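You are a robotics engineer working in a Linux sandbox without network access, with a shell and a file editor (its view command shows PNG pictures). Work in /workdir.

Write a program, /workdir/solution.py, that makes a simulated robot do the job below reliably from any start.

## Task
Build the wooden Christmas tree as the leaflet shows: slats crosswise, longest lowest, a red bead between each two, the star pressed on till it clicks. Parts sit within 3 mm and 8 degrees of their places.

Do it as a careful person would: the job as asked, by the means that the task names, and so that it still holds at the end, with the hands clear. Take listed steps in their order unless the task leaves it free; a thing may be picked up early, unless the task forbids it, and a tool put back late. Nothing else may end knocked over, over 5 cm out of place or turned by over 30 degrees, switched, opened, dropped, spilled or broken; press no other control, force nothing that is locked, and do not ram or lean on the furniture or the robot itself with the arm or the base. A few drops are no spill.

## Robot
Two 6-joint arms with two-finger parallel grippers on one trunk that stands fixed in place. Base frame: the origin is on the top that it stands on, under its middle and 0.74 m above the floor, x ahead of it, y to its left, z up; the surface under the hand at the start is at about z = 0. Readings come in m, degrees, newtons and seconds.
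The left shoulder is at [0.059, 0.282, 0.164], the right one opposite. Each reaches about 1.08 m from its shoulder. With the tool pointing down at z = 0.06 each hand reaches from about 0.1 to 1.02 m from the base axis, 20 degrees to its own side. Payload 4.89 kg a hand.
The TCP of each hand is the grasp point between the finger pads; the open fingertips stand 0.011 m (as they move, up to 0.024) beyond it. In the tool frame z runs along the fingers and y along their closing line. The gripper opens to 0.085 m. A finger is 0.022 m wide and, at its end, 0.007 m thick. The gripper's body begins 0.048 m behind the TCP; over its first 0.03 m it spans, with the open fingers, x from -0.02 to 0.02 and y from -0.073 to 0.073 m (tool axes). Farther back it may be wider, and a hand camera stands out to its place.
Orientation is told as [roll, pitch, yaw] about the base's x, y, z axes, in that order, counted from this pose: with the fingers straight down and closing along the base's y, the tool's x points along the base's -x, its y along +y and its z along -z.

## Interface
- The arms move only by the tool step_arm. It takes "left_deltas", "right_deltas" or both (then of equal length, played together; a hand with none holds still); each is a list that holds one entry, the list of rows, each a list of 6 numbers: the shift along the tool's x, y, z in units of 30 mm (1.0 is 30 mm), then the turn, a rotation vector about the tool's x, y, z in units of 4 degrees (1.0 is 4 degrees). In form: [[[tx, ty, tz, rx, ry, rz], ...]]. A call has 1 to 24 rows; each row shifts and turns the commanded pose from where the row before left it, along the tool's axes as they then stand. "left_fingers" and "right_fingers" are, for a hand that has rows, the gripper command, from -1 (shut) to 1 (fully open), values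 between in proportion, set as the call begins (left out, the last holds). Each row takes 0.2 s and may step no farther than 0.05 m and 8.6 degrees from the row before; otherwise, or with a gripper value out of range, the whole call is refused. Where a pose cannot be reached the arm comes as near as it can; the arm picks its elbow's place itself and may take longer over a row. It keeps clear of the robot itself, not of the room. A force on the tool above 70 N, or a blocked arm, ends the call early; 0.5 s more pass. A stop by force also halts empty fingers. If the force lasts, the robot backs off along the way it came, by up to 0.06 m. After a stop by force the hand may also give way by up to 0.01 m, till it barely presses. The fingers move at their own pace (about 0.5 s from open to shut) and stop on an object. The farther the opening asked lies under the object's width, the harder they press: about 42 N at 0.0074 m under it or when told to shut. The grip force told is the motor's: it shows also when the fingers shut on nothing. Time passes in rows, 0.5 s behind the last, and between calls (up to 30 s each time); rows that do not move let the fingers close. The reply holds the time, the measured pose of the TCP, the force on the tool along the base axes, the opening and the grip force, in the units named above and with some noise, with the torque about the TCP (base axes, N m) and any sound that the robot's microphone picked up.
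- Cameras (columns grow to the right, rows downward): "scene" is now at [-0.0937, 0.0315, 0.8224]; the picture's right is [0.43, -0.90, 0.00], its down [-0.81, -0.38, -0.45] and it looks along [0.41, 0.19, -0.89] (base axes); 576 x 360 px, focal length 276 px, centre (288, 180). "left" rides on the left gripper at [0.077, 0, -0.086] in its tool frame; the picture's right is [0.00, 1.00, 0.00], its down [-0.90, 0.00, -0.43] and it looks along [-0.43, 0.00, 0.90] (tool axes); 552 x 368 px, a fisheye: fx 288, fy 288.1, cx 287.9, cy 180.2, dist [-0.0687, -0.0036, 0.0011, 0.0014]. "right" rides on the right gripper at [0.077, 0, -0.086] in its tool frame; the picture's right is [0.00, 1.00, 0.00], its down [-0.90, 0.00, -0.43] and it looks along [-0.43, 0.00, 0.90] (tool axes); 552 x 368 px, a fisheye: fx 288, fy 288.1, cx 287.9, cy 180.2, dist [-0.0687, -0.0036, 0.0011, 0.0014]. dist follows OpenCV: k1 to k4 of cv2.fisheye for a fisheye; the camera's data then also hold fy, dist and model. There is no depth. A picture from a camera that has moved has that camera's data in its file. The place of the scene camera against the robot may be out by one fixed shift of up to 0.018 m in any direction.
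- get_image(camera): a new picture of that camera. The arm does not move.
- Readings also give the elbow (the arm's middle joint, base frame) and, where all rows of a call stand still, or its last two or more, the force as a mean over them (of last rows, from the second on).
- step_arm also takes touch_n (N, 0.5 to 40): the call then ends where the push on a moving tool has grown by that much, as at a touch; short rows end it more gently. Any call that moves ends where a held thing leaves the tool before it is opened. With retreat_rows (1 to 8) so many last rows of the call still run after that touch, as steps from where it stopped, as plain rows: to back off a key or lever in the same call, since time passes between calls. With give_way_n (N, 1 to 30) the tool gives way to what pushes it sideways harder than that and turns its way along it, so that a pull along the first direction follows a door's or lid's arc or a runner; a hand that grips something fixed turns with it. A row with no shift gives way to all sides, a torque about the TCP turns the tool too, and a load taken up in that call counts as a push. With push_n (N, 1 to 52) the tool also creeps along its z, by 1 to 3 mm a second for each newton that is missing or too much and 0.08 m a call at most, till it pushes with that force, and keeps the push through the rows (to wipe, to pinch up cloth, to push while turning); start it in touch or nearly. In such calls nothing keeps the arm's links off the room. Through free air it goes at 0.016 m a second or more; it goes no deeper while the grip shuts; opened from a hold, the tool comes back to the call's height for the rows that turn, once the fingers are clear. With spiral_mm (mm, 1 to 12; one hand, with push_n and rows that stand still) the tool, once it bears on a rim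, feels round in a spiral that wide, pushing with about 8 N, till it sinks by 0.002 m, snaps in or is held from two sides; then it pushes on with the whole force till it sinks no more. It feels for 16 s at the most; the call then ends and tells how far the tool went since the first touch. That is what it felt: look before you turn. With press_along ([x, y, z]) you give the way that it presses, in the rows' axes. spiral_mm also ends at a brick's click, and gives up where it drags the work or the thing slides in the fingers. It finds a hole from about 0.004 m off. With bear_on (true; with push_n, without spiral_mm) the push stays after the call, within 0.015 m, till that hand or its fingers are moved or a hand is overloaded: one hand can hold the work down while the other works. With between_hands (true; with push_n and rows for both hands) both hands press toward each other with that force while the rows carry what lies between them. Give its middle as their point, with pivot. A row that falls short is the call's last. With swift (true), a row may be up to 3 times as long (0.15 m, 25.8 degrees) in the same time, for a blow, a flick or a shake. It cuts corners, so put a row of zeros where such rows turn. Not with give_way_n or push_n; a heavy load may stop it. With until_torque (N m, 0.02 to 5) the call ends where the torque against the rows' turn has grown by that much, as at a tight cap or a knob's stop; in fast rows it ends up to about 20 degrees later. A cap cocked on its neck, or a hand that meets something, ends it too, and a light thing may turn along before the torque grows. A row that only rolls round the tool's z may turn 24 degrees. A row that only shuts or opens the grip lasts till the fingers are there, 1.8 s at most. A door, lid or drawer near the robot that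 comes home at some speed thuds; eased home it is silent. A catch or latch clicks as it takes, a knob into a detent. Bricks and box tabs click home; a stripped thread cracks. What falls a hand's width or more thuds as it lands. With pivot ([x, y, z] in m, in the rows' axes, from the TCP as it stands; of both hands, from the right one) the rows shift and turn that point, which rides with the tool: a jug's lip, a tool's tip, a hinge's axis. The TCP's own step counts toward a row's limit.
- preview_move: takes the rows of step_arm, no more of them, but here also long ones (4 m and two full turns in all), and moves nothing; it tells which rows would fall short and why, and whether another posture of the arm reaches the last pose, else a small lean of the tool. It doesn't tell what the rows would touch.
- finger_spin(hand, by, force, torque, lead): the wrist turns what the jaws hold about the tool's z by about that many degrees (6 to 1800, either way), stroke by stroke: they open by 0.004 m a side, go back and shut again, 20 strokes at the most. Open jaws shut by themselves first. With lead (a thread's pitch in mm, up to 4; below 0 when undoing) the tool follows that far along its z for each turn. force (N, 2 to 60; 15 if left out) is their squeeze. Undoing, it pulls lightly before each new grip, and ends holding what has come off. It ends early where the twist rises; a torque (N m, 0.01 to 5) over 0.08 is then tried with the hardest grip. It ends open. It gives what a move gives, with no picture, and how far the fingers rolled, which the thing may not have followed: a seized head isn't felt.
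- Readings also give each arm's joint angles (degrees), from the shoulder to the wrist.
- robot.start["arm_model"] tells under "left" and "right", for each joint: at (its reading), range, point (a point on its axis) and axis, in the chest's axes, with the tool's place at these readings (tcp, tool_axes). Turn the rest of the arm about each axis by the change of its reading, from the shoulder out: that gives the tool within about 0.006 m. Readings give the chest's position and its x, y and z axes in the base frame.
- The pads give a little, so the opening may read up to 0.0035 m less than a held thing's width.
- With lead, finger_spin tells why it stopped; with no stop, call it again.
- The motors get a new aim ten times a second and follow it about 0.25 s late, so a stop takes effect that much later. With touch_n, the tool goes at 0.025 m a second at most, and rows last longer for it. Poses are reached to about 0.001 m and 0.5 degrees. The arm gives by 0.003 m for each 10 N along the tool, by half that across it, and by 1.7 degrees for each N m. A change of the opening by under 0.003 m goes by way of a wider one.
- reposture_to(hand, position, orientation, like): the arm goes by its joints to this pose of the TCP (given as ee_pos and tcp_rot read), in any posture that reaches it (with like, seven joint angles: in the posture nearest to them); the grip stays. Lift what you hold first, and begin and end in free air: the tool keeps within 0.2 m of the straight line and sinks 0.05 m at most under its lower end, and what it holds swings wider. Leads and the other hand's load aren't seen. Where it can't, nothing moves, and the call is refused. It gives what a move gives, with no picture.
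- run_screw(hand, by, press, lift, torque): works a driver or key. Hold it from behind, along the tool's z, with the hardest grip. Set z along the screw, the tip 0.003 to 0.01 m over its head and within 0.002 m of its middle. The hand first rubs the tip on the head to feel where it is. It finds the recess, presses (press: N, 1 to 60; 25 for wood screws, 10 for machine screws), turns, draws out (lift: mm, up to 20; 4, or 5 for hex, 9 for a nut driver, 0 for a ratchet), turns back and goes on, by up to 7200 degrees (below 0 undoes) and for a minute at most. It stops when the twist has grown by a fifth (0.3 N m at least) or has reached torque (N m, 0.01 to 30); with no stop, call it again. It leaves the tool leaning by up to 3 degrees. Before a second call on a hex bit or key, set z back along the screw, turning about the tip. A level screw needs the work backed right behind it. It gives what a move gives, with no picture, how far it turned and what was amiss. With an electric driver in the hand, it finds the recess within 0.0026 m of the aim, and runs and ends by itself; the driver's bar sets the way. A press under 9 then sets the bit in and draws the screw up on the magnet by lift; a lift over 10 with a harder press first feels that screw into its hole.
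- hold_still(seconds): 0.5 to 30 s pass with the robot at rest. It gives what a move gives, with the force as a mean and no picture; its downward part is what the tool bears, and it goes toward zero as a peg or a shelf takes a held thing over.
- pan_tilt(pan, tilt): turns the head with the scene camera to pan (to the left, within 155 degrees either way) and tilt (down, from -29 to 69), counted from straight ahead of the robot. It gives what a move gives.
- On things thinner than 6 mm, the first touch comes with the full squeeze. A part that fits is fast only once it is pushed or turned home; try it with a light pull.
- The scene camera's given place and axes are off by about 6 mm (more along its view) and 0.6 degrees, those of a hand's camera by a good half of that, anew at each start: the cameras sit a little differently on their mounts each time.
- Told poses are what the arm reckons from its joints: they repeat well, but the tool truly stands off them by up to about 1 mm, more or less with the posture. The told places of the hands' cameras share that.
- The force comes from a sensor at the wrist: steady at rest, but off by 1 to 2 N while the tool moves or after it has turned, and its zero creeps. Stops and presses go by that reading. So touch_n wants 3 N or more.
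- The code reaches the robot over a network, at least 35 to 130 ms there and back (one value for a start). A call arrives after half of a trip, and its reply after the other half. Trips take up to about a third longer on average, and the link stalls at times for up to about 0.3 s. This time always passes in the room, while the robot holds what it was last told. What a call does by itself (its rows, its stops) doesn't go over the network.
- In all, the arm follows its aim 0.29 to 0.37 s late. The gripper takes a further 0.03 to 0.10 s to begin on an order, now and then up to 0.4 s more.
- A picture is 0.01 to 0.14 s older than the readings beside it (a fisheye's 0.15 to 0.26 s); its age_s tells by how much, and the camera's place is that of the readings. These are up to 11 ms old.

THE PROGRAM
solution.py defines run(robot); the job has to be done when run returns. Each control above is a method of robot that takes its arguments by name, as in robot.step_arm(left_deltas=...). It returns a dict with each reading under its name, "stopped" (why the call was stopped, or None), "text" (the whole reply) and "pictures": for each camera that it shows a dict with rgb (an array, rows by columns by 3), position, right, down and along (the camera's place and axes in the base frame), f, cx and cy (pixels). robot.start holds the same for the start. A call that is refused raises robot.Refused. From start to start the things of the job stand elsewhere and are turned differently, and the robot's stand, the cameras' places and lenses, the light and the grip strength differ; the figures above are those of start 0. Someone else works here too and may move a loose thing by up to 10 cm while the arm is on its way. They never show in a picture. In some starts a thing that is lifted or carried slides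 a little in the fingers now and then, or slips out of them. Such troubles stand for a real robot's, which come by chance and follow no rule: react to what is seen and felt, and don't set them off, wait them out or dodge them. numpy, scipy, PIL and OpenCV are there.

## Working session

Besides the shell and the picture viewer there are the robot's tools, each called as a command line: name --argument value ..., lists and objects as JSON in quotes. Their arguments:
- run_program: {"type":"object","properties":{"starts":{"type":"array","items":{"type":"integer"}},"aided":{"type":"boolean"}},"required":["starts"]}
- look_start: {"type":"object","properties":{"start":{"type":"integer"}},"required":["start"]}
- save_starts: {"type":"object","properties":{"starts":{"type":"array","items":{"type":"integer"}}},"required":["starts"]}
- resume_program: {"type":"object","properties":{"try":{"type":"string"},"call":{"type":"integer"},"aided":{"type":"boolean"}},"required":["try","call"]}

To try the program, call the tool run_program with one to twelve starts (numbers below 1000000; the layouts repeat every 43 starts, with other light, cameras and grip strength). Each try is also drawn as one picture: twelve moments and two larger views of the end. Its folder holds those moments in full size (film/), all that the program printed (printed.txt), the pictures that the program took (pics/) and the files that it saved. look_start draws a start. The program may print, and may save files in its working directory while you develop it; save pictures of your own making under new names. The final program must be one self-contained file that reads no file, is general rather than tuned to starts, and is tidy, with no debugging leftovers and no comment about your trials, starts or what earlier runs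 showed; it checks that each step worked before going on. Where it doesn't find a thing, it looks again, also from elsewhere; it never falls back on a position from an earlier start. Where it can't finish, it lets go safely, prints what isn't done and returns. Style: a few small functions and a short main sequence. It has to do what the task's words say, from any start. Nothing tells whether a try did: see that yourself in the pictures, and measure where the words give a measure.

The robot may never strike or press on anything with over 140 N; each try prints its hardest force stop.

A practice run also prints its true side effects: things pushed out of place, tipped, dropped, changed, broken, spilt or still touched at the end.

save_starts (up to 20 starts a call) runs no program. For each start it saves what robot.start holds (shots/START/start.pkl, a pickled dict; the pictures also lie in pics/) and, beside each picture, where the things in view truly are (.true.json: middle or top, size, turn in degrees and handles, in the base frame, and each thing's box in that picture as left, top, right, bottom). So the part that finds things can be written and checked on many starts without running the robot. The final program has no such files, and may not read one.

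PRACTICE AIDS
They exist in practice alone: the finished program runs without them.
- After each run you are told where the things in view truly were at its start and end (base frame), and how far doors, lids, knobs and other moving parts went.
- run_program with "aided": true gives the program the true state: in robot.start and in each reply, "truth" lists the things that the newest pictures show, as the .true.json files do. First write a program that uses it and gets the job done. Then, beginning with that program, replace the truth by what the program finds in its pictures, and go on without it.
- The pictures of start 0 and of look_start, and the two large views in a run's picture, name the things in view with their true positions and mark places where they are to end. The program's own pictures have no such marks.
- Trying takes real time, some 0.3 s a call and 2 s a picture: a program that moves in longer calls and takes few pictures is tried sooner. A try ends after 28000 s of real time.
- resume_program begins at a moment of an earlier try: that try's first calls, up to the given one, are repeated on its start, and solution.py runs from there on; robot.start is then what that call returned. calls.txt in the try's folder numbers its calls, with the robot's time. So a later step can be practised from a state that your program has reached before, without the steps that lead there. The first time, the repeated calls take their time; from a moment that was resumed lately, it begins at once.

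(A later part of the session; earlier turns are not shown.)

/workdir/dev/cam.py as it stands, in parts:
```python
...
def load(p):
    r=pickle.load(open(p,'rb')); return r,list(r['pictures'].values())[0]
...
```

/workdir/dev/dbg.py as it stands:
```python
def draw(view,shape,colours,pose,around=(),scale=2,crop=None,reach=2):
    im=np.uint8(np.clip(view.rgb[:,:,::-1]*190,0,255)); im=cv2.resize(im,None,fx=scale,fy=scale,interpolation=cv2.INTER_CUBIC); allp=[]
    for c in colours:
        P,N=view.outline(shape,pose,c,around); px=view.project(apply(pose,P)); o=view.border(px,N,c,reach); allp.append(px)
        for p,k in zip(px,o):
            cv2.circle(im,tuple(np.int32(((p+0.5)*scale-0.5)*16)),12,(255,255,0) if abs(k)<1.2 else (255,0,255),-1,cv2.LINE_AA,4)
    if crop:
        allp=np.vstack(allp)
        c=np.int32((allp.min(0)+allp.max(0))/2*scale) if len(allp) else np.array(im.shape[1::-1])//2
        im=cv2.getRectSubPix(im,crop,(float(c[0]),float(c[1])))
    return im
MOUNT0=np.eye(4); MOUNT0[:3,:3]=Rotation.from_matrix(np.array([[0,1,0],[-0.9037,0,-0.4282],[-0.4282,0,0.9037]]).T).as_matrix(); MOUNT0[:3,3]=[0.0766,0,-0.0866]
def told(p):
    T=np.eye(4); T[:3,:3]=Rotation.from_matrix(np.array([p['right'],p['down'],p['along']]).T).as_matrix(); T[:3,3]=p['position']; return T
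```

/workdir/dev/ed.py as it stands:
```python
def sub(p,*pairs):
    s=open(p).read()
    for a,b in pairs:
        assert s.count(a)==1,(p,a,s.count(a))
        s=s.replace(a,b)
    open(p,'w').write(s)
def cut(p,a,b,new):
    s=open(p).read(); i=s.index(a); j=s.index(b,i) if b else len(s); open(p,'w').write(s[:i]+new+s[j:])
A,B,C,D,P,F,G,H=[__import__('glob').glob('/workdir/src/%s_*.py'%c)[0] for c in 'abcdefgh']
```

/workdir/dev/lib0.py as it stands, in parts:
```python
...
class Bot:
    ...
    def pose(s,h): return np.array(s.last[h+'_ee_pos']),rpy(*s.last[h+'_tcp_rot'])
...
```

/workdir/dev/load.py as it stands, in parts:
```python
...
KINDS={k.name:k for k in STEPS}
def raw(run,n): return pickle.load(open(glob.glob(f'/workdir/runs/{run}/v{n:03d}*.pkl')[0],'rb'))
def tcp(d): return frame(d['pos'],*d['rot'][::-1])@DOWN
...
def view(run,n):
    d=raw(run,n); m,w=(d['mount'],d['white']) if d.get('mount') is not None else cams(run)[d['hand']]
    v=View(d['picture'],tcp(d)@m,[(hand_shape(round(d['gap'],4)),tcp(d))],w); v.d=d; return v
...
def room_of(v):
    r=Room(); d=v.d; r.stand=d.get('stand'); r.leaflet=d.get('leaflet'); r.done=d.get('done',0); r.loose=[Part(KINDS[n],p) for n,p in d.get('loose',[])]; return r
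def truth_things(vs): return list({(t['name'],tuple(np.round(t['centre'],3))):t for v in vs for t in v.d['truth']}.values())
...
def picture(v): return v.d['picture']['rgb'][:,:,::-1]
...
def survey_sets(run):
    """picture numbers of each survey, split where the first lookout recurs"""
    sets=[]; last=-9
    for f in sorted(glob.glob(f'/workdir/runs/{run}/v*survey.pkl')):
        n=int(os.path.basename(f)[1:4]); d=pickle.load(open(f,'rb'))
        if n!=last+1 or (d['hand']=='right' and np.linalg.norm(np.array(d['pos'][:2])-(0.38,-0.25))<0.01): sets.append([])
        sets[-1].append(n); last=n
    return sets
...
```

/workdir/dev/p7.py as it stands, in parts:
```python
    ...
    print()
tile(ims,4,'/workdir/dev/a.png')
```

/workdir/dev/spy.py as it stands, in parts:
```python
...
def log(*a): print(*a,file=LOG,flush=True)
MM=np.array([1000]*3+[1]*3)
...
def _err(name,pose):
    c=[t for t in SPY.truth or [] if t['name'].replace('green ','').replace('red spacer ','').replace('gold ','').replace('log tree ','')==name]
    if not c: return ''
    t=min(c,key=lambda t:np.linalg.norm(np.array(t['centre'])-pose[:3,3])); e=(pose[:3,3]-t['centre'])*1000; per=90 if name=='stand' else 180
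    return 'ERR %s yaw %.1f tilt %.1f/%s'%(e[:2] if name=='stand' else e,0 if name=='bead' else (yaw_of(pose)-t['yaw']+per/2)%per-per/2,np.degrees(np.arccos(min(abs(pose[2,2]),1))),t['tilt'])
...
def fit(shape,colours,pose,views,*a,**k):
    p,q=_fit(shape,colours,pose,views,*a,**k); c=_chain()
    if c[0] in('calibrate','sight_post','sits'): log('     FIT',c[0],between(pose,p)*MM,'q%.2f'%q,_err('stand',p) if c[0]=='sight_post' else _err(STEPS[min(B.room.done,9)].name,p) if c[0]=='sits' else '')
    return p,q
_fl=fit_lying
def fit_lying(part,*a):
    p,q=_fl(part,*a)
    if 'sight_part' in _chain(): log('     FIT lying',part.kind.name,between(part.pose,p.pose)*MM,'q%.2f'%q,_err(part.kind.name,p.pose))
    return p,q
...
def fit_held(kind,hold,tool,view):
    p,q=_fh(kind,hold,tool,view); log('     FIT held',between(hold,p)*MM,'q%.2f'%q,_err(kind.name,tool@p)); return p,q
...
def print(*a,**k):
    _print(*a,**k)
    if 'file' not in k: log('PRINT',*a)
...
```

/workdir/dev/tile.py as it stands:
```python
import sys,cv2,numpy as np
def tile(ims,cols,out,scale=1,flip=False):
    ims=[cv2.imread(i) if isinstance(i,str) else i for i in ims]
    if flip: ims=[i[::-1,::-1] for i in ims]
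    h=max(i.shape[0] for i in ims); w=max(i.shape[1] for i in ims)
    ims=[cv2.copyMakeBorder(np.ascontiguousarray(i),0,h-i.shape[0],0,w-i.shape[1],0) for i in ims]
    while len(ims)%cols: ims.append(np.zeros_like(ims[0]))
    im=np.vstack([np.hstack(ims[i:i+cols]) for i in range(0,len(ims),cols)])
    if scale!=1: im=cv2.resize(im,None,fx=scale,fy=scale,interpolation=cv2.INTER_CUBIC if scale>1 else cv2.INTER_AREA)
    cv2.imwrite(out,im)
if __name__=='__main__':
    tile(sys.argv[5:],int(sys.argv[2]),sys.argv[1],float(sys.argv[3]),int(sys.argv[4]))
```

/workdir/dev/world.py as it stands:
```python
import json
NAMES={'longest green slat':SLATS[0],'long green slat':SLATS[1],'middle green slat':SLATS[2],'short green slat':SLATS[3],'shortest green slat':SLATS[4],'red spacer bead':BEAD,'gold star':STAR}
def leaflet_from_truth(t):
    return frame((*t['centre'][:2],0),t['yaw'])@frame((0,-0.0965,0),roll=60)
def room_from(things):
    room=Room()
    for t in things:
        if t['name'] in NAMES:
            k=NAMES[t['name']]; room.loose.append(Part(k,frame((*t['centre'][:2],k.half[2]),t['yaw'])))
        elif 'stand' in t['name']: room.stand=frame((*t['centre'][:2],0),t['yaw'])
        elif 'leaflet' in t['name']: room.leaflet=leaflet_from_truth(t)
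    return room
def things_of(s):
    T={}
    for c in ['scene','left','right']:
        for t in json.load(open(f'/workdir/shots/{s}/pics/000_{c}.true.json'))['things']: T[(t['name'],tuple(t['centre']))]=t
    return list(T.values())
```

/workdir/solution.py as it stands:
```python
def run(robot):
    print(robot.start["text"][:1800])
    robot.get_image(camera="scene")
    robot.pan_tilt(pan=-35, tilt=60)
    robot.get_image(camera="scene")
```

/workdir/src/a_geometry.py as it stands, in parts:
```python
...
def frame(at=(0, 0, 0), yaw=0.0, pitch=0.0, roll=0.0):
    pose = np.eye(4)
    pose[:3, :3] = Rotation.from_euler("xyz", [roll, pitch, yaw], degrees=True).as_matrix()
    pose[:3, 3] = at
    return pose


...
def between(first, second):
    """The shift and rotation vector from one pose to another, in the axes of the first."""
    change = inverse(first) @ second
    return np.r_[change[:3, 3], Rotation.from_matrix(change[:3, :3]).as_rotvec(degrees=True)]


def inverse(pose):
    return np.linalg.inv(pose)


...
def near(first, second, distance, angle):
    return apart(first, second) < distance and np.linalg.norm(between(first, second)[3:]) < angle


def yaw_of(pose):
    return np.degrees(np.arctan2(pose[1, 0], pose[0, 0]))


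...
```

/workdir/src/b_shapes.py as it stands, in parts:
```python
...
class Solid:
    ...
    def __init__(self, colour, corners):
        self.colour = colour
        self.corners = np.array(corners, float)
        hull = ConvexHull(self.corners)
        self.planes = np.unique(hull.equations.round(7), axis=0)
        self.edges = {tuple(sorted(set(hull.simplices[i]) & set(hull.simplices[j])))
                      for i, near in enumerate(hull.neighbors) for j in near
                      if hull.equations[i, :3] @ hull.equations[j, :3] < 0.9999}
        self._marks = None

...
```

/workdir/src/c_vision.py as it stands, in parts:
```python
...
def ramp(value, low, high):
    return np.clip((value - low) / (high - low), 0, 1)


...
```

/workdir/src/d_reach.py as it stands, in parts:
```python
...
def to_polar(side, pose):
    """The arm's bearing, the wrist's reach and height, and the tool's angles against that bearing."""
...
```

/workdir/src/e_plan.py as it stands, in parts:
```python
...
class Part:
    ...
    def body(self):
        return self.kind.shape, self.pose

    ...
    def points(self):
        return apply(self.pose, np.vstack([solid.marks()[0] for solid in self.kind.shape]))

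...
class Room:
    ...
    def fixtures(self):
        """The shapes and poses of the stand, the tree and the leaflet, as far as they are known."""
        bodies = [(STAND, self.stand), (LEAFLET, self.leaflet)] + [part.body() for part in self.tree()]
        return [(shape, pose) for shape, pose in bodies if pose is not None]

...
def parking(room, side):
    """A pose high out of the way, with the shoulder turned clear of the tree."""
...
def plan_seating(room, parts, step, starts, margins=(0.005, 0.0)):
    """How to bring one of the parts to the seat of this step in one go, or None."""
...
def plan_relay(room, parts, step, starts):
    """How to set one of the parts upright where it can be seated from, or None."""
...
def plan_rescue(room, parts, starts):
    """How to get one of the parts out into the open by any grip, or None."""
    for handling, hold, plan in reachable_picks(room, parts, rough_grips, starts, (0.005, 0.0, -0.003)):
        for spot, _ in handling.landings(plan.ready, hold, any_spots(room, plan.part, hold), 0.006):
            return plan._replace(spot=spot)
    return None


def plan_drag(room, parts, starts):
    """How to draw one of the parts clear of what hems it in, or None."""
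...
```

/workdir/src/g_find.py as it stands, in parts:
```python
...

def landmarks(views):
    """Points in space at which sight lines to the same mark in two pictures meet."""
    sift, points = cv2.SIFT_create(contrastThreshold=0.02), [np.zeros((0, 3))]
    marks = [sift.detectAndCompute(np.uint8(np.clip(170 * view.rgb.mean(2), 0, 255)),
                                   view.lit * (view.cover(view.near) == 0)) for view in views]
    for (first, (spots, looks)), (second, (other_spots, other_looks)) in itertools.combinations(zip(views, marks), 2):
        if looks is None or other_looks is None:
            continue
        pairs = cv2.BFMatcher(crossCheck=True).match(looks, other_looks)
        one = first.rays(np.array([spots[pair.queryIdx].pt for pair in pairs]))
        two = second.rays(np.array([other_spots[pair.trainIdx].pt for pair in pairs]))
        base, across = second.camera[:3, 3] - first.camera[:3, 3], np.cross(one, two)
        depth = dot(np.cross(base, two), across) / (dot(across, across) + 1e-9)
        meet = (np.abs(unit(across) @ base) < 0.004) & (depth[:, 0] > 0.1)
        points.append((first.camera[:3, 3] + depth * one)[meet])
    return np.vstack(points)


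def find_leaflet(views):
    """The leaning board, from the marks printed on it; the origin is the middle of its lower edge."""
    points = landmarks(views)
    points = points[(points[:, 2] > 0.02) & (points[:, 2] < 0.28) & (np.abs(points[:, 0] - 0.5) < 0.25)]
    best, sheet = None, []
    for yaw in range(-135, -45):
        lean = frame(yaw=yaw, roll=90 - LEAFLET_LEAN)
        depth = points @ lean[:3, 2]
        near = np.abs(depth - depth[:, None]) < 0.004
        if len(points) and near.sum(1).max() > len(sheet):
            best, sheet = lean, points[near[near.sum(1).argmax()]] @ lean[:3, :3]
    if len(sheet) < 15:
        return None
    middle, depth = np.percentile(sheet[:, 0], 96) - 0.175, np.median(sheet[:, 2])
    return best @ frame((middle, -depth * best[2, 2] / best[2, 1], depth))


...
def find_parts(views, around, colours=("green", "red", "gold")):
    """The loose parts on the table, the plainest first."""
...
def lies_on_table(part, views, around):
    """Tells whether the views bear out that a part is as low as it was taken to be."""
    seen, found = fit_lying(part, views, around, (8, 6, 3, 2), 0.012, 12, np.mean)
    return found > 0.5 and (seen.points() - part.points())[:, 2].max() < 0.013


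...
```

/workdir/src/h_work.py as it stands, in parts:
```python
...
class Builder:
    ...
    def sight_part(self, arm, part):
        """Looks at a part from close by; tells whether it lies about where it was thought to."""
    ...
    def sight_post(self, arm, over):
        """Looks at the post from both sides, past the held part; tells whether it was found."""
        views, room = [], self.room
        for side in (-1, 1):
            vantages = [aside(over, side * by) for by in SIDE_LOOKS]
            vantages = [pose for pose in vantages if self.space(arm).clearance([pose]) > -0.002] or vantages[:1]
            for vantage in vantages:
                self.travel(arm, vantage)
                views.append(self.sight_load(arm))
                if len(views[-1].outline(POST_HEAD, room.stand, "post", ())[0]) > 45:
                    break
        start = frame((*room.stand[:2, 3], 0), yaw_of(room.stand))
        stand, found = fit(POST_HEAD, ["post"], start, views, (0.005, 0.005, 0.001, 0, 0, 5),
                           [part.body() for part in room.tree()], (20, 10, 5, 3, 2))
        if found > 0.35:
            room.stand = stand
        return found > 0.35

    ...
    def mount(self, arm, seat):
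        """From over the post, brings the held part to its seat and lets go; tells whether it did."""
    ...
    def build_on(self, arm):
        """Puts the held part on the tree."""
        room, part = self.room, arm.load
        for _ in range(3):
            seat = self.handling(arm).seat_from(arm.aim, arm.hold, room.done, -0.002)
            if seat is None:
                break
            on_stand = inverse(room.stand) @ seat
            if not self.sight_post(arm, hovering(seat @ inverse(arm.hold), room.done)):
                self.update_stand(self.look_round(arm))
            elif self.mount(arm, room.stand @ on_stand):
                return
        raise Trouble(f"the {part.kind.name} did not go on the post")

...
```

```bash
cd /workdir && export OMP_NUM_THREADS=1 && cat > dev/u2.py <<'EOF'
import sys; sys.path.insert(0,'/workdir/dev')
exec(open('/workdir/dev/load.py').read())
import re
def post_sets(run,done=0):
    """picture numbers before each sight_post fit"""
    cur=[]; out=[]
    for l in open(f'/workdir/runs/{run}/log.txt'):
        m=re.search(r'picture v(\d+) (\w+)',l)
        if m: cur=cur+[int(m.group(1))] if m.group(2)=='sight_load' else []
        if 'slipped' in l: cur=[]
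        if 'FIT sight_post' in l and cur:
            if raw(run,cur[0])['done']==done: out.append(cur)
            cur=[]
    return out
def held_view(run,n):
    v=view(run,n); k=KINDS[v.d['load']]; h,q=fit_held(k,v.d['hold'],tcp(v.d),v); v.near.append((k.shape,tcp(v.d)@h)); return v
if __name__=='__main__':
  runs=sorted(os.path.basename(d) for d in glob.glob('/workdir/runs/0*') if os.path.basename(d)[:3] in('009','012','013'))[int(sys.argv[1])::2]
  for run in runs:
    for ns in post_sets(run):
        vs=[held_view(run,n) for n in ns]; T=[t for t in truth_things(vs) if 'stand' in t['name']][0]; st=vs[0].d['stand']; out=[]
        for dy in range(-45,45,15):
            s,q=fit(POST_HEAD,['post'],frame((*st[:2,3],0),T['yaw']+dy+7),vs,(0.005,0.005,0.001,0,0,10),(),(20,10,5,3,2))
            out.append((q,(yaw_of(s)-T['yaw']+45)%90-45))
        print(run,len(ns),'best %.0f |'%max(out)[1],' '.join('%.0f/%.2f'%(y,q) for q,y in out),flush=True)
EOF
(python dev/u2.py 0 > /tmp/o0 & python dev/u2.py 1 > /tmp/o1; wait); cat /tmp/o0 /tmp/o1 | sort
```

```text
009_start0 2 best 0 | -42/0.75 -7/0.81 -4/0.85 0/0.86 12/0.68 42/0.74
009_start1 2 best -0 | -41/0.66 -34/0.67 -0/0.90 1/0.89 3/0.87 -43/0.69
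009_start11 2 best -1 | -44/0.64 -5/0.67 -1/0.74 3/0.72 4/0.72 42/0.53
009_start12 2 best 1 | 42/0.70 -5/0.80 -2/0.81 1/0.83 30/0.72 39/0.72
009_start14 2 best -5 | -44/0.59 -7/0.76 -5/0.79 2/0.76 5/0.76 42/0.66
009_start15 2 best 2 | 45/0.69 -40/0.68 0/0.84 2/0.84 4/0.84 41/0.72
009_start16 2 best 3 | 43/0.75 -5/0.79 -1/0.81 3/0.84 33/0.66 38/0.68
009_start18 2 best 1 | 39/0.62 -3/0.86 -0/0.87 1/0.88 25/0.72 30/0.73
009_start2 3 best -5 | -34/0.68 -5/0.81 3/0.81 5/0.81 6/0.79 -36/0.68
009_start4 2 best 3 | -45/0.69 -4/0.77 0/0.82 3/0.83 5/0.80 40/0.64
009_start6 2 best -3 | -31/0.72 -27/0.66 -3/0.82 -2/0.79 2/0.76 -35/0.69
009_start7 3 best -6 | -35/0.58 -6/0.75 -3/0.73 0/0.73 4/0.74 -41/0.57
012_start0 2 best -1 | -40/0.70 -37/0.70 -4/0.84 -1/0.84 7/0.74 42/0.73
012_start10 2 best 4 | -43/0.69 -5/0.78 -1/0.81 4/0.82 5/0.77 38/0.70
012_start15 2 best 0 | -41/0.68 -35/0.63 -1/0.76 0/0.80 2/0.78 -44/0.64
012_start18 2 best 2 | 40/0.64 -4/0.84 -0/0.85 2/0.88 28/0.68 34/0.71
012_start19 2 best 4 | -43/0.69 -39/0.69 1/0.85 4/0.87 6/0.82 44/0.72
012_start3 2 best 2 | 42/0.71 -3/0.85 0/0.89 2/0.89 33/0.73 36/0.71
012_start5 2 best -1 | 44/0.68 -2/0.81 -1/0.82 1/0.81 35/0.70 38/0.70
012_start7 2 best -4 | -42/0.69 -4/0.82 -2/0.82 1/0.81 3/0.81 44/0.70
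013_start0 2 best 2 | -42/0.61 -9/0.61 -5/0.77 2/0.79 22/0.73 39/0.65
013_start10 2 best 2 | -39/0.73 -35/0.69 -3/0.82 2/0.82 5/0.80 -44/0.72
013_start15 2 best 0 | 44/0.70 -40/0.68 0/0.87 2/0.86 4/0.85 41/0.71
013_start17 2 best 0 | 42/0.67 -2/0.85 0/0.86 2/0.85 36/0.64 38/0.65
013_start19 2 best 3 | -39/0.67 -34/0.66 0/0.83 3/0.84 6/0.80 -43/0.66
013_start3 2 best 0 | 40/0.69 -2/0.87 0/0.89 2/0.89 32/0.72 35/0.73
013_start7 2 best 1 | -35/0.57 -34/0.61 -3/0.77 -1/0.77 1/0.80 -39/0.62
013_start8 2 best 1 | -27/0.73 -25/0.71 -2/0.85 -1/0.89 1/0.90 -29/0.75
013_start9 3 best -1 | -23/0.56 -7/0.71 -1/0.81 1/0.78 16/0.72 21/0.69
```

```bash
cd /workdir && ls runs/013_start7 | grep -v pkl; cat runs/013_start7/printed.txt | tail -30 | cut -c1-400; for d in runs/009_* runs/013_*; do echo "$(basename $d): $(grep 'FIT sight_post' $d/log.txt | sed 's/.*yaw \([-0-9.]*\) .*/\1/' | paste -sd' ') || $(grep 'FIT sits' $d/log.txt | tail -1 | cut -c10-120)"; done
```

```text
calls.txt
film
film.png
log.txt
pics
printed.txt
solution.py
Setback: the longest slat slipped out of the fingers.
Setback: the bead slipped out of the fingers.
Setback: the long slat slipped out of the fingers.
Setback: the bead slipped out of the fingers.
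Setback: the bead slipped out of the fingers.
Setback: the bead slipped out of the fingers.
Setback: the star slipped out of the fingers.
Setback: the star does not sit in the fingers as it should.
The tree is built and the star has clicked on.
009_start0: -0.2 -0.2 -2.0 3.9 2.2 3.0 1.5 -0.3 -0.7 || sits [ 0.8 -0.  -1.   0.1 -0.1  0.3] q0.97 ERR [-1.5 -0.6 -0.6] yaw -0.4 tilt 0.1/0
009_start1: 1.5 -0.4 -1.4 -0.3 -0.1 0.3 0.5 -1.4 -1.6 0.0 || sits [-0.5  0.4  1.1  0.1 -0.5  0.7] q0.62 ERR [0.  0.5 1.4] yaw 0.7 tilt 0.5/0
009_start11: 1.4 4.8 2.1 -0.6 -0.3 -0.5 -0.4 -0.3 0.0 0.2 || sits [-0.8  0.1  0.1  0.  -0.2 -0.3] q0.68 ERR [-0.7 -0.1 -0.1] yaw -0.1 tilt 0.2/0
009_start12: -3.4 -4.9 -2.0 -1.2 -2.6 0.1 0.2 -0.2 0.0 -0.2 0.1 || sits [-0.2  0.2  0.7 -0.3 -0.1 -0. ] q0.83 ERR [ 0.1 -0.2  0.9] yaw 0.1 tilt 0.3/0
009_start14: -4.0 0.6 -0.8 -1.1 2.4 -0.8 -0.2 -0.5 -0.5 -0.1 0.5 || sits [-0.2  0.2  0.9 -0.2 -0.5 -0.3] q0.83 ERR [-0.2  0.2  0.9] yaw 0.3 tilt 0.5/0
009_start15: 1.5 -0.8 -1.6 || sits [-0.2 -0.3 -0.8  0.1  0.1 -0.2] q0.16 ERR [-0.6  0.7 -1.6] yaw 0.2 tilt 0.1/0
009_start16: -0.6 1.5 0.5 2.4 0.3 0.4 -0.7 -1.1 -0.5 -0.4 || sits [ 0.1 -0.2  1.9  0.   0.3  0.5] q0.72 ERR [ 0.5 -0.4  1.7] yaw 0.2 tilt 0.3/0
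009_start18: -2.6 0.4 0.1 -0.8 -0.5 0.8 || sits [-0.3  0.1 -0.5  0.1 -0.3 -0. ] q0.95 ERR [-0.7  0.1  0.3] yaw 0.0 tilt 0.3/0
009_start2: 1.6 0.1 -0.0 -0.2 -0.3 -4.5 -1.9 -0.8 0.6 0.6 0.9 || sits [-0.3 -0.5 -0.6  0.2  0.1  0.1] q0.79 ERR [ 0.1 -1.1 -0.8] yaw 0.0 tilt 0.2/0
009_start4: 1.6 5.1 1.6 4.5 0.6 -0.9 -0.8 0.1 0.2 0.2 -0.8 || sits [-0.   0.3  1.8 -0.1  0.2  0.4] q0.81 ERR [ 0.8 -0.3  1.9] yaw 0.5 tilt 0.2/0
009_start6: 2.8 1.3 0.1 -1.5 -0.3 -1.0 0.8 0.3 -0.4 0.0 -0.1 || sits [-0.2 -0.   0.8 -0.  -0.   0.2] q0.77 ERR [-0.9 -0.5  1.2] yaw 0.1 tilt 0.1/0
009_start7: -1.4 -5.1 -3.0 -2.0 -0.3 -1.3 -0.2 -0.2 -0.1 0.0 || sits [ 0.5 -0.   0.2 -0.2  0.4 -0.1] q0.76 ERR [-0.1  0.   0.1] yaw -0.1 tilt 0.4/0
013_start0: -0.6 0.6 -1.2 4.3 1.0 -1.1 -1.1 || sits [-3.3 -0.4 -7.6 -0.   0.3  0. ] q0.00 ERR [ 1.4 -0.  26.9] yaw 0.0 tilt 0.3/0
013_start10: 0.9 3.6 -0.9 4.0 1.7 -0.3 -2.2 -1.6 -0.4 -0.0 || sits [-1.1  0.1 -1.1  0.1  0.3  0. ] q0.97 ERR [ 1.6  0.2 -0.2] yaw -0.0 tilt 0.4/0
013_start13:  || 
013_start15: 1.5 1.9 0.8 0.5 0.9 0.8 -0.2 -0.3 -0.6 0.4 || sits [-0.1 -0.7  0.1  0.4 -0.4  0.3] q0.74 ERR [-0.2 -1.1 -0.1] yaw 0.7 tilt 0.5/0
013_start17: 1.0 -1.1 1.4 0.5 -2.0 -0.6 -0.5 -0.7 0.2 0.4 0.6 || sits [-0.  -0.   1.3  0.1 -0.2 -0.2] q0.90 ERR [-0.2 -0.   1.2] yaw 0.4 tilt 0.2/0
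013_start19: 4.0 0.0 2.4 0.5 0.4 0.9 0.3 0.1 0.4 || sits [-2.2  0.4 -1.8  0.   0.3  0.2] q0.97 ERR [ 2.1  0.  -1.6] yaw -0.4 tilt 0.3/0
013_start3: -0.8 -8.3 || sits [-3.   1.4  2.7 -0.4  0.5 -0.9] q0.10 ERR [-47.3  18.3  26.2] yaw 2.0 tilt 0.6/4
013_start7: -1.4 -0.5 -1.1 -2.4 -0.4 -2.5 -1.0 0.5 0.6 -1.1 || sits [ 0.5  0.2 -0.4 -0.1  0.3 -0.5] q0.79 ERR [ 0.   0.7 -0.2] yaw -0.6 tilt 0.3/0
013_start8: 0.2 -1.2 -1.5 1.0 0.2 -0.1 -0.1 -0.6 -0.4 -1.4 || sits [-0.3  0.3  1.6 -0.2 -0.5  0.4] q0.76 ERR [0.  0.2 1.6] yaw 1.0 tilt 0.5/0
013_start9: -9.7 2.1 2.8 1.3 -1.1 -1.5 || sits [ 0.7 -0.8 -3.8 -0.  -0.9 -2.5] q0.05 ERR [ 28.8 133.  131.7] yaw -44.7 tilt 0.9/90
```

```bash
cd /workdir && export OMP_NUM_THREADS=1 && cat > /tmp/e4.py <<'EOF'
import sys; sys.path.insert(0,'/workdir/dev')
from ed import *
sub(G,('''def landmarks(views):''','''def fit_post(views, room):
    """Fits the head of the post in pictures from close by. Till a slat shows its turn, every turn is tried."""
    place, tree = (*room.stand[:2, 3], 0), [part.body() for part in room.tree()]
    fits = [fit(POST_HEAD, ["post"], frame(place, yaw_of(room.stand) + turn), views,
                (0.005, 0.005, 0.001, 0, 0, 5), tree, (20, 10, 5, 3, 2))
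            for turn in ((0,) if room.done else range(-40, 50, 10))]
    return max(fits, key=lambda result: result[1])


def landmarks(views):'''),
('''        near = np.abs(depth - depth[:, None]) < 0.004
        if len(points) and near.sum(1).max() > len(sheet):
            best, sheet = lean, points[near[near.sum(1).argmax()]] @ lean[:3, :3]''','''        flush = np.abs(depth - depth[:, None]) < 0.004
        if len(points) and flush.sum(1).max() > len(sheet):
            best, sheet = lean, points[flush[flush.sum(1).argmax()]] @ lean[:3, :3]'''))
sub(B,('for i, near in enumerate(hull.neighbors) for j in near','for i, others in enumerate(hull.neighbors) for j in others'))
sub(H,('''        start = frame((*room.stand[:2, 3], 0), yaw_of(room.stand))
        stand, found = fit(POST_HEAD, ["post"], start, views, (0.005, 0.005, 0.001, 0, 0, 5),
                           [part.body() for part in room.tree()], (20, 10, 5, 3, 2))
''','''        stand, found = fit_post(views, room)
'''),
('''        for _ in range(3):
            seat = self''','''        for _ in range(4):
            seat = self'''),
('''            elif self.mount(arm, room.stand @ on_stand):''','''            elif near(seat, room.stand @ on_stand, 0.03, 15) and self.mount(arm, room.stand @ on_stand):'''))
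sub('/workdir/dev/spy.py',("if c[0] in('calibrate','sight_post','sits')","if c[0] in('calibrate','sits')"),
("_fl=fit_lying\n","""_fp=fit_post
def fit_post(views,room):
    p,q=_fp(views,room); log('     FIT sight_post',between(room.stand,p)*MM,'q%.2f'%q,_err('stand',p)); return p,q
_fl=fit_lying
"""))
EOF
python /tmp/e4.py && cat > dev/u3.py <<'EOF'
import sys; sys.path.insert(0,'/workdir/dev')
exec(open('/workdir/dev/load.py').read())
run='013_start13'
for f in sorted(glob.glob(f'/workdir/runs/{run}/v*sight_part.pkl'))[2::2]:
    n=int(os.path.basename(f)[1:4]); v=view(run,n); room=room_of(v); starts={k:parking(room,k) for k in(1,-1)}
    parts=[p for p in room.loose if p.kind is STEPS[0]]
    print(n,parts[0].pose[:3,3],yaw_of(parts[0].pose),'leaflet',room.leaflet[:2,3],yaw_of(room.leaflet),[ (np.array(t['centre']).round(3),t['yaw']) for t in v.d['truth'] if 'leaflet' in t['name']])
    for name,fn in (('seat',lambda:plan_seating(room,parts,0,starts)),('relay',lambda:plan_relay(room,parts,0,starts)),('rescue',lambda:plan_rescue(room,parts,starts)),('drag',lambda:plan_drag(room,parts,starts))):
        t=time.time(); p=fn(); print('   ',name,'%.1fs'%(time.time()-t),p and (p.side,p.grip.opening,(inverse(p.part.pose)@p.grip.pose)[:3,3]*1000,to_polar(p.side,p.grip.pose)[3:],p.spot is not None and (p.spot-p.part.pose)[:2,3]*1000))
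EOF
python dev/u3.py
```

```text
16 [0.52 0.43 0.01] 82.59490138542506 leaflet [0.53 0.46] -92.0 [(array([0.64, 0.45, 0.13]), -94.0)]
    seat 0.1s None
    relay 0.1s None
    rescue 0.1s None
    drag 0.2s (1, 0.002, array([-30.  ,   0.  ,  31.81]), array([-0.16, -0.  ,  0.  ]), array([-69.28, -40.  ]))
24 [0.52 0.45 0.01] 81.72211518160299 leaflet [0.54 0.47] -94.0 [(array([0.64, 0.45, 0.13]), -95.0)]
    seat 0.0s None
    relay 0.1s None
    rescue 0.1s None
    drag 0.1s (1, 0.002, array([-30.  ,  -0.  ,  31.81]), array([-1.67, -0.  ,  0.  ]), array([-69.28, -40.  ]))
32 [0.52 0.47 0.01] 80.28361743201741 leaflet [0.54 0.47] -95.0 [(array([0.64, 0.45, 0.13]), -95.0)]
    seat 0.0s None
    relay 0.1s None
    rescue 0.1s None
    drag 0.1s (1, 0.002, array([-90.  ,   0.  ,  31.81]), array([ 2.89, -0.  ,  0.  ]), array([-69.28, -40.  ]))
40 [0.52 0.48 0.01] 79.78215185890151 leaflet [0.54 0.47] -95.0 [(array([0.64, 0.45, 0.13]), -96.0)]
    seat 0.0s None
    relay 0.1s None
    rescue 0.1s None
    drag 0.1s (1, 0.002, array([-90.  ,   0.  ,  31.81]), array([ 1.1, -0. ,  0. ]), array([-69.28, -40.  ]))
48 [0.53 0.5  0.01] 78.53236356566333 leaflet [0.54 0.47] -95.0 [(array([0.65, 0.45, 0.13]), -96.0)]
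    seat 0.0s None
    relay 0.1s None
    rescue 0.1s None
    drag 0.1s (1, 0.002, array([30.  ,  0.  , 31.81]), array([ 0.7, -0. ,  0. ]), array([-69.28, -40.  ]))
56 [0.54 0.53 0.01] 79.21809156743555 leaflet [0.55 0.47] -96.00000000000001 [(array([0.65, 0.45, 0.13]), -97.0)]
    seat 0.0s None
    relay 0.1s None
    rescue 0.1s None
    drag 0.1s (1, 0.002, array([30.  ,  0.  , 31.81]), array([-2.04,  0.  , -0.  ]), array([-69.28, -40.  ]))
```

```bash
cd /workdir && export OMP_NUM_THREADS=1 && cat > dev/u4.py <<'EOF'
import sys; sys.path.insert(0,'/workdir/dev')
exec(open('/workdir/dev/load.py').read())
runs=sorted(os.path.basename(d) for d in glob.glob('/workdir/runs/0*') if os.path.basename(d)[:3] in('009','012','013'))[int(sys.argv[1])::2]
for run in runs:
    vs=[view(run,n) for n in survey_sets(run)[0][:6]]; out=[]
    T=[t for t in truth_things(vs) if 'star' in t['name']][0]
    nxt=view(run,survey_sets(run)[0][-1]+1); room=room_of(nxt)
    ps=find_parts(vs,room.fixtures(),['gold'])
    out.append(' '.join('%.0fmm/%.2f/%s'%(1000*np.linalg.norm(p.pose[:3,3]-T['centre']),fit_lying(p,vs,room.fixtures(),(3,2))[1],lies_on_table(p,vs,room.fixtures())) for p in ps))
    for f in sorted(glob.glob(f'/workdir/runs/{run}/v*_9_sight_*.pkl')):
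        v=view(run,int(os.path.basename(f)[1:4])); r=room_of(v)
        if 'sight_part' in f: out.append('p%.2f'%fit_lying(r.loose[0],[v],r.fixtures(),(24,12,6,3,2))[1])
        else: out.append('h%.2f'%fit_held(STAR,v.d['hold'],tcp(v.d),v)[1])
    print(run,' '.join(out),flush=True)
EOF
(python dev/u4.py 0 > /tmp/o0 & python dev/u4.py 1 > /tmp/o1; wait); cat /tmp/o0 /tmp/o1 | sort
```

```text
009_start0 5mm/0.74/True p0.77 p0.72
009_start1 3mm/0.75/True p0.85 p0.85 h0.87 h0.55
009_start11 3mm/0.70/True p0.86 p0.87 h0.84 h0.88
009_start12 1mm/0.69/True p0.82 p0.81 h0.89 h0.83
009_start14 2mm/0.46/True p0.58 p0.76 h0.33 h0.80
009_start15 2mm/0.82/True
009_start16 2mm/0.70/True p0.83 p0.83 h0.84 h0.70
009_start18 3mm/0.74/True
009_start2 2mm/0.78/True p0.85 p0.83 h0.80 h0.75 h0.87 h0.74
009_start4 1mm/0.71/True p0.76 p0.83 h0.90 h0.65
009_start6 2mm/0.81/True p0.79 p0.83 h0.81 h0.85
009_start7 1mm/0.78/True p0.83 p0.85 h0.69 h0.65
012_start0 4mm/0.76/True
012_start10 1mm/0.76/True
012_start13 1mm/0.57/True
012_start15 2mm/0.82/True
012_start17 0mm/0.73/True
012_start18 2mm/0.73/True p0.83 p0.83 p0.85 p0.83 h0.76 h0.91
012_start19 1mm/0.66/True
012_start3 2mm/0.76/True p0.79 p0.88
012_start5 1mm/0.79/True p0.75 p0.81 p0.76 p0.84 h0.86 h0.97
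012_start7 0mm/0.79/True
012_start8 2mm/0.62/True
012_start9 1mm/0.61/True
013_start0 5mm/0.72/True
013_start10 1mm/0.78/True p0.70 p0.83 p0.81 p0.44 p0.42 p0.47 p0.47 p0.44 p0.45
013_start13 1mm/0.54/True
013_start15 2mm/0.84/True p0.81 p0.79 p0.84 p0.78 h0.93 h0.87
013_start17 0mm/0.74/True p0.86 p0.84 p0.84 p0.81 h0.27 h0.29 p0.59 p0.45 h0.24 p0.65 p0.58 h0.71 p0.84 p0.85 h0.88 h0.60
013_start19 1mm/0.62/True p0.65 p0.67 p0.82 p0.50 p0.80 p0.43 p0.80 p0.49 p0.84 p0.47 p0.76 p0.53 p0.73 p0.48
013_start3 2mm/0.76/True
013_start7 0mm/0.78/True p0.84 p0.91 p0.86 p0.53 h0.83 h0.52 h0.94 p0.80 p0.63 h0.62 h0.64
013_start8 2mm/0.60/True p0.76 p0.69 h0.88 p0.67 p0.51 h0.52 p0.68 p0.60 h0.20 p0.71 p0.77 h0.81 h0.53
013_start9 1mm/0.65/True
```

```bash
cd /workdir && export OMP_NUM_THREADS=1 && grep -A1 "sight_load" runs/009_start14/log.txt | tail -5; grep -A1 "sight_load" runs/013_start17/log.txt | tail -18 | grep FIT; cat > dev/u5.py <<'EOF'
import sys; sys.path.insert(0,'/workdir/dev')
exec(open('/workdir/dev/load.py').read())
ims=[]
for run,ks in (('009_start14',[0]),('009_start1',[1]),('013_start17',[0,1,2]),('013_start8',[2])):
    fs=sorted(glob.glob(f'/workdir/runs/{run}/v*_9_sight_load.pkl'))
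    for k in ks:
        v=view(run,int(os.path.basename(fs[k])[1:4])); h,q=fit_held(STAR,v.d['hold'],tcp(v.d),v)
        im=draw(v,STAR.shape,['gold'],tcp(v.d)@h,scale=3,crop=(480,400)); cv2.putText(im,'%s %.2f'%(run,q),(5,20),0,0.6,(0,0,255),2); ims.append(im)
cv2.imwrite('/workdir/dev/a.png',np.vstack([np.hstack(ims[:3]),np.hstack(ims[3:])]))
EOF
python dev/u5.py
```

```text
  #239 picture v064 sight_load
     FIT held [ 0.1 -0.   0.1 -0.  -0.4 -0. ] q0.86 ERR [-0.2  0.6 -0.5] yaw 0.0 tilt 0.3/0
--
  #241 picture v065 sight_load
     FIT held [ 0.2 -0.  -1.4 -0.  -0.1 -0. ] q0.93 ERR [-0.6  0.8  1.2] yaw 0.0 tilt 0.4/0
     FIT held [ 3.1 -0.  -0.6 -0.  -2.9 -0. ] q0.29 ERR [10.4  1.  11.8] yaw 0.1 tilt 3.1/27
     FIT held [ 2.8 -0.  -0.5 -0.  -2.5 -0. ] q0.28 ERR [10.   0.2 12.5] yaw -0.0 tilt 2.2/27
     FIT held [-0.   0.4 -0.1 -2.  -0.1 -0.2] q0.20 ERR [-4.9  0.2  1.1] yaw 6.9 tilt 80.9/102
     FIT held [-0.1 -0.4 -1.   1.6 -0.1  0.1] q0.68 ERR [-0.2 -0.1 -0.2] yaw -4.8 tilt 1.6/1
     FIT held [-0.1  0.  -1.3  0.   0.1  0. ] q0.93 ERR [ 0.8  0.6 -1.4] yaw 0.0 tilt 0.3/0
     FIT held [ 0.2  0.1  0.1  0.  -0.1  0. ] q0.59 ERR [ 0.6  0.3 -1.8] yaw 0.0 tilt 0.2/0
```

View /workdir/dev/a.png

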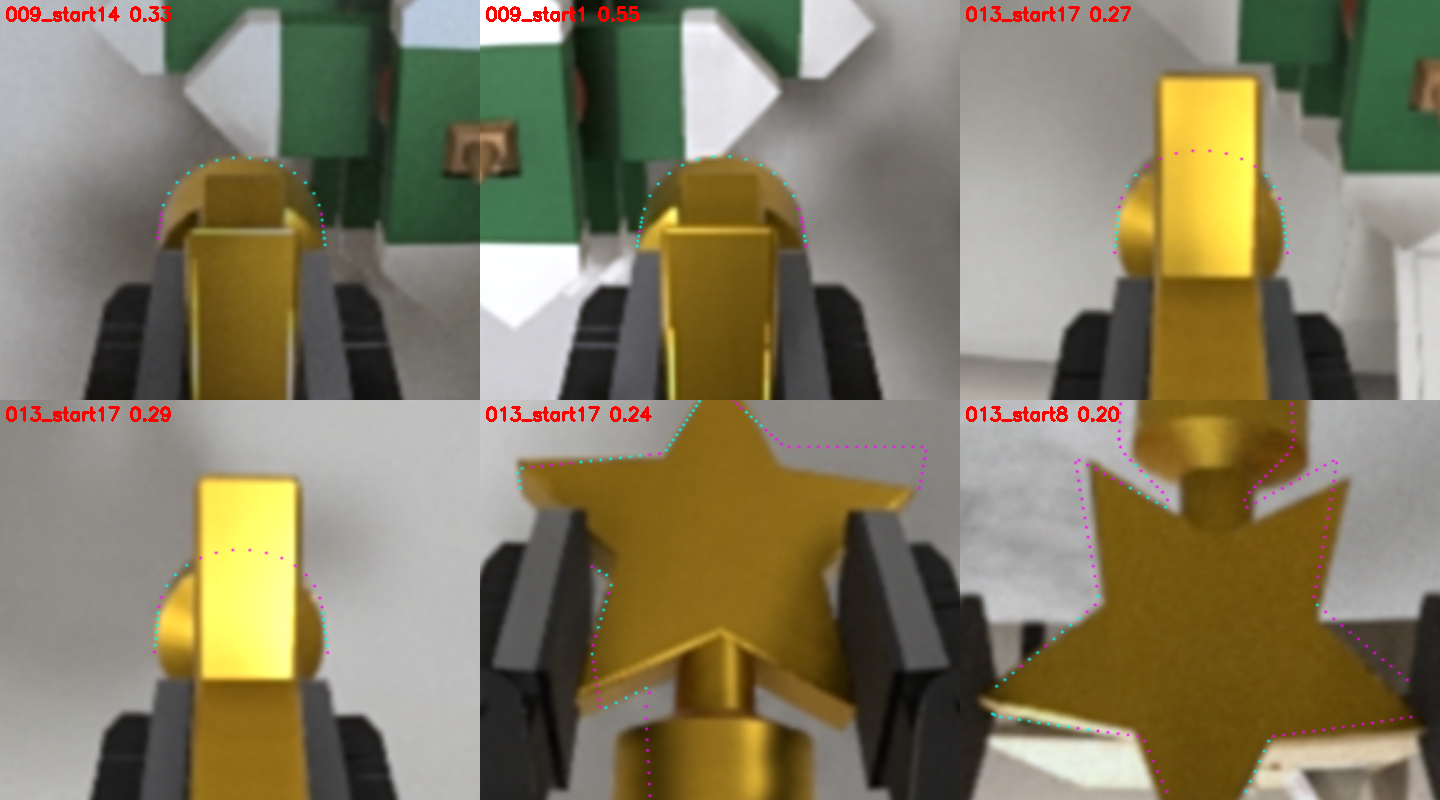

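```bash
cd /workdir && export OMP_NUM_THREADS=1 && grep -A1 'colour == "gold"' runs/013_start7/solution.py; cat > dev/u6.py <<'EOF'
import sys; sys.path.insert(0,'/workdir/dev')
exec(open('/workdir/dev/load.py').read())
_l=likeness
def mk(f):
    def L(c,rgb):
        if c!='gold': return _l(c,rgb)
        r,g,b=np.moveaxis(rgb+0.03,-1,0); return f(r,g,b)*ramp(r/g,0.8,0.9)*ramp(r/g,2.0,1.7)
    return L
V={'old':mk(lambda r,g,b:ramp(g/b,1.14,1.38)),'new':_l,'mid':mk(lambda r,g,b:ramp(g/b,1.14,1.38)*ramp(g/b+r,1.6,2.2)),'gb':mk(lambda r,g,b:ramp(g/b,1.25,1.6))}
rows=[]
for run,pat,k in (('009_start14','sight_load',0),('013_start10','sight_part',4),('013_start19','sight_part',3),('009_start14','sight_part',0)):
    f=sorted(glob.glob(f'/workdir/runs/{run}/v*_9_{pat}.pkl'))[k]; v=view(run,int(os.path.basename(f)[1:4]))
    cr=lambda im:im[60:330,140:420]
    rows.append(np.hstack([cr(picture(v))]+[cr(np.uint8(255*np.dstack([L('gold',v.rgb)]*3))) for L in V.values()]))
cv2.imwrite('/workdir/dev/a.png',np.vstack(rows))
EOF
python dev/u6.py
```

```text
    if colour == "gold":
        return ramp(g / b, 1.14, 1.38) * ramp(r / g, 0.8, 0.9) * ramp(r / g, 2.0, 1.7)
```

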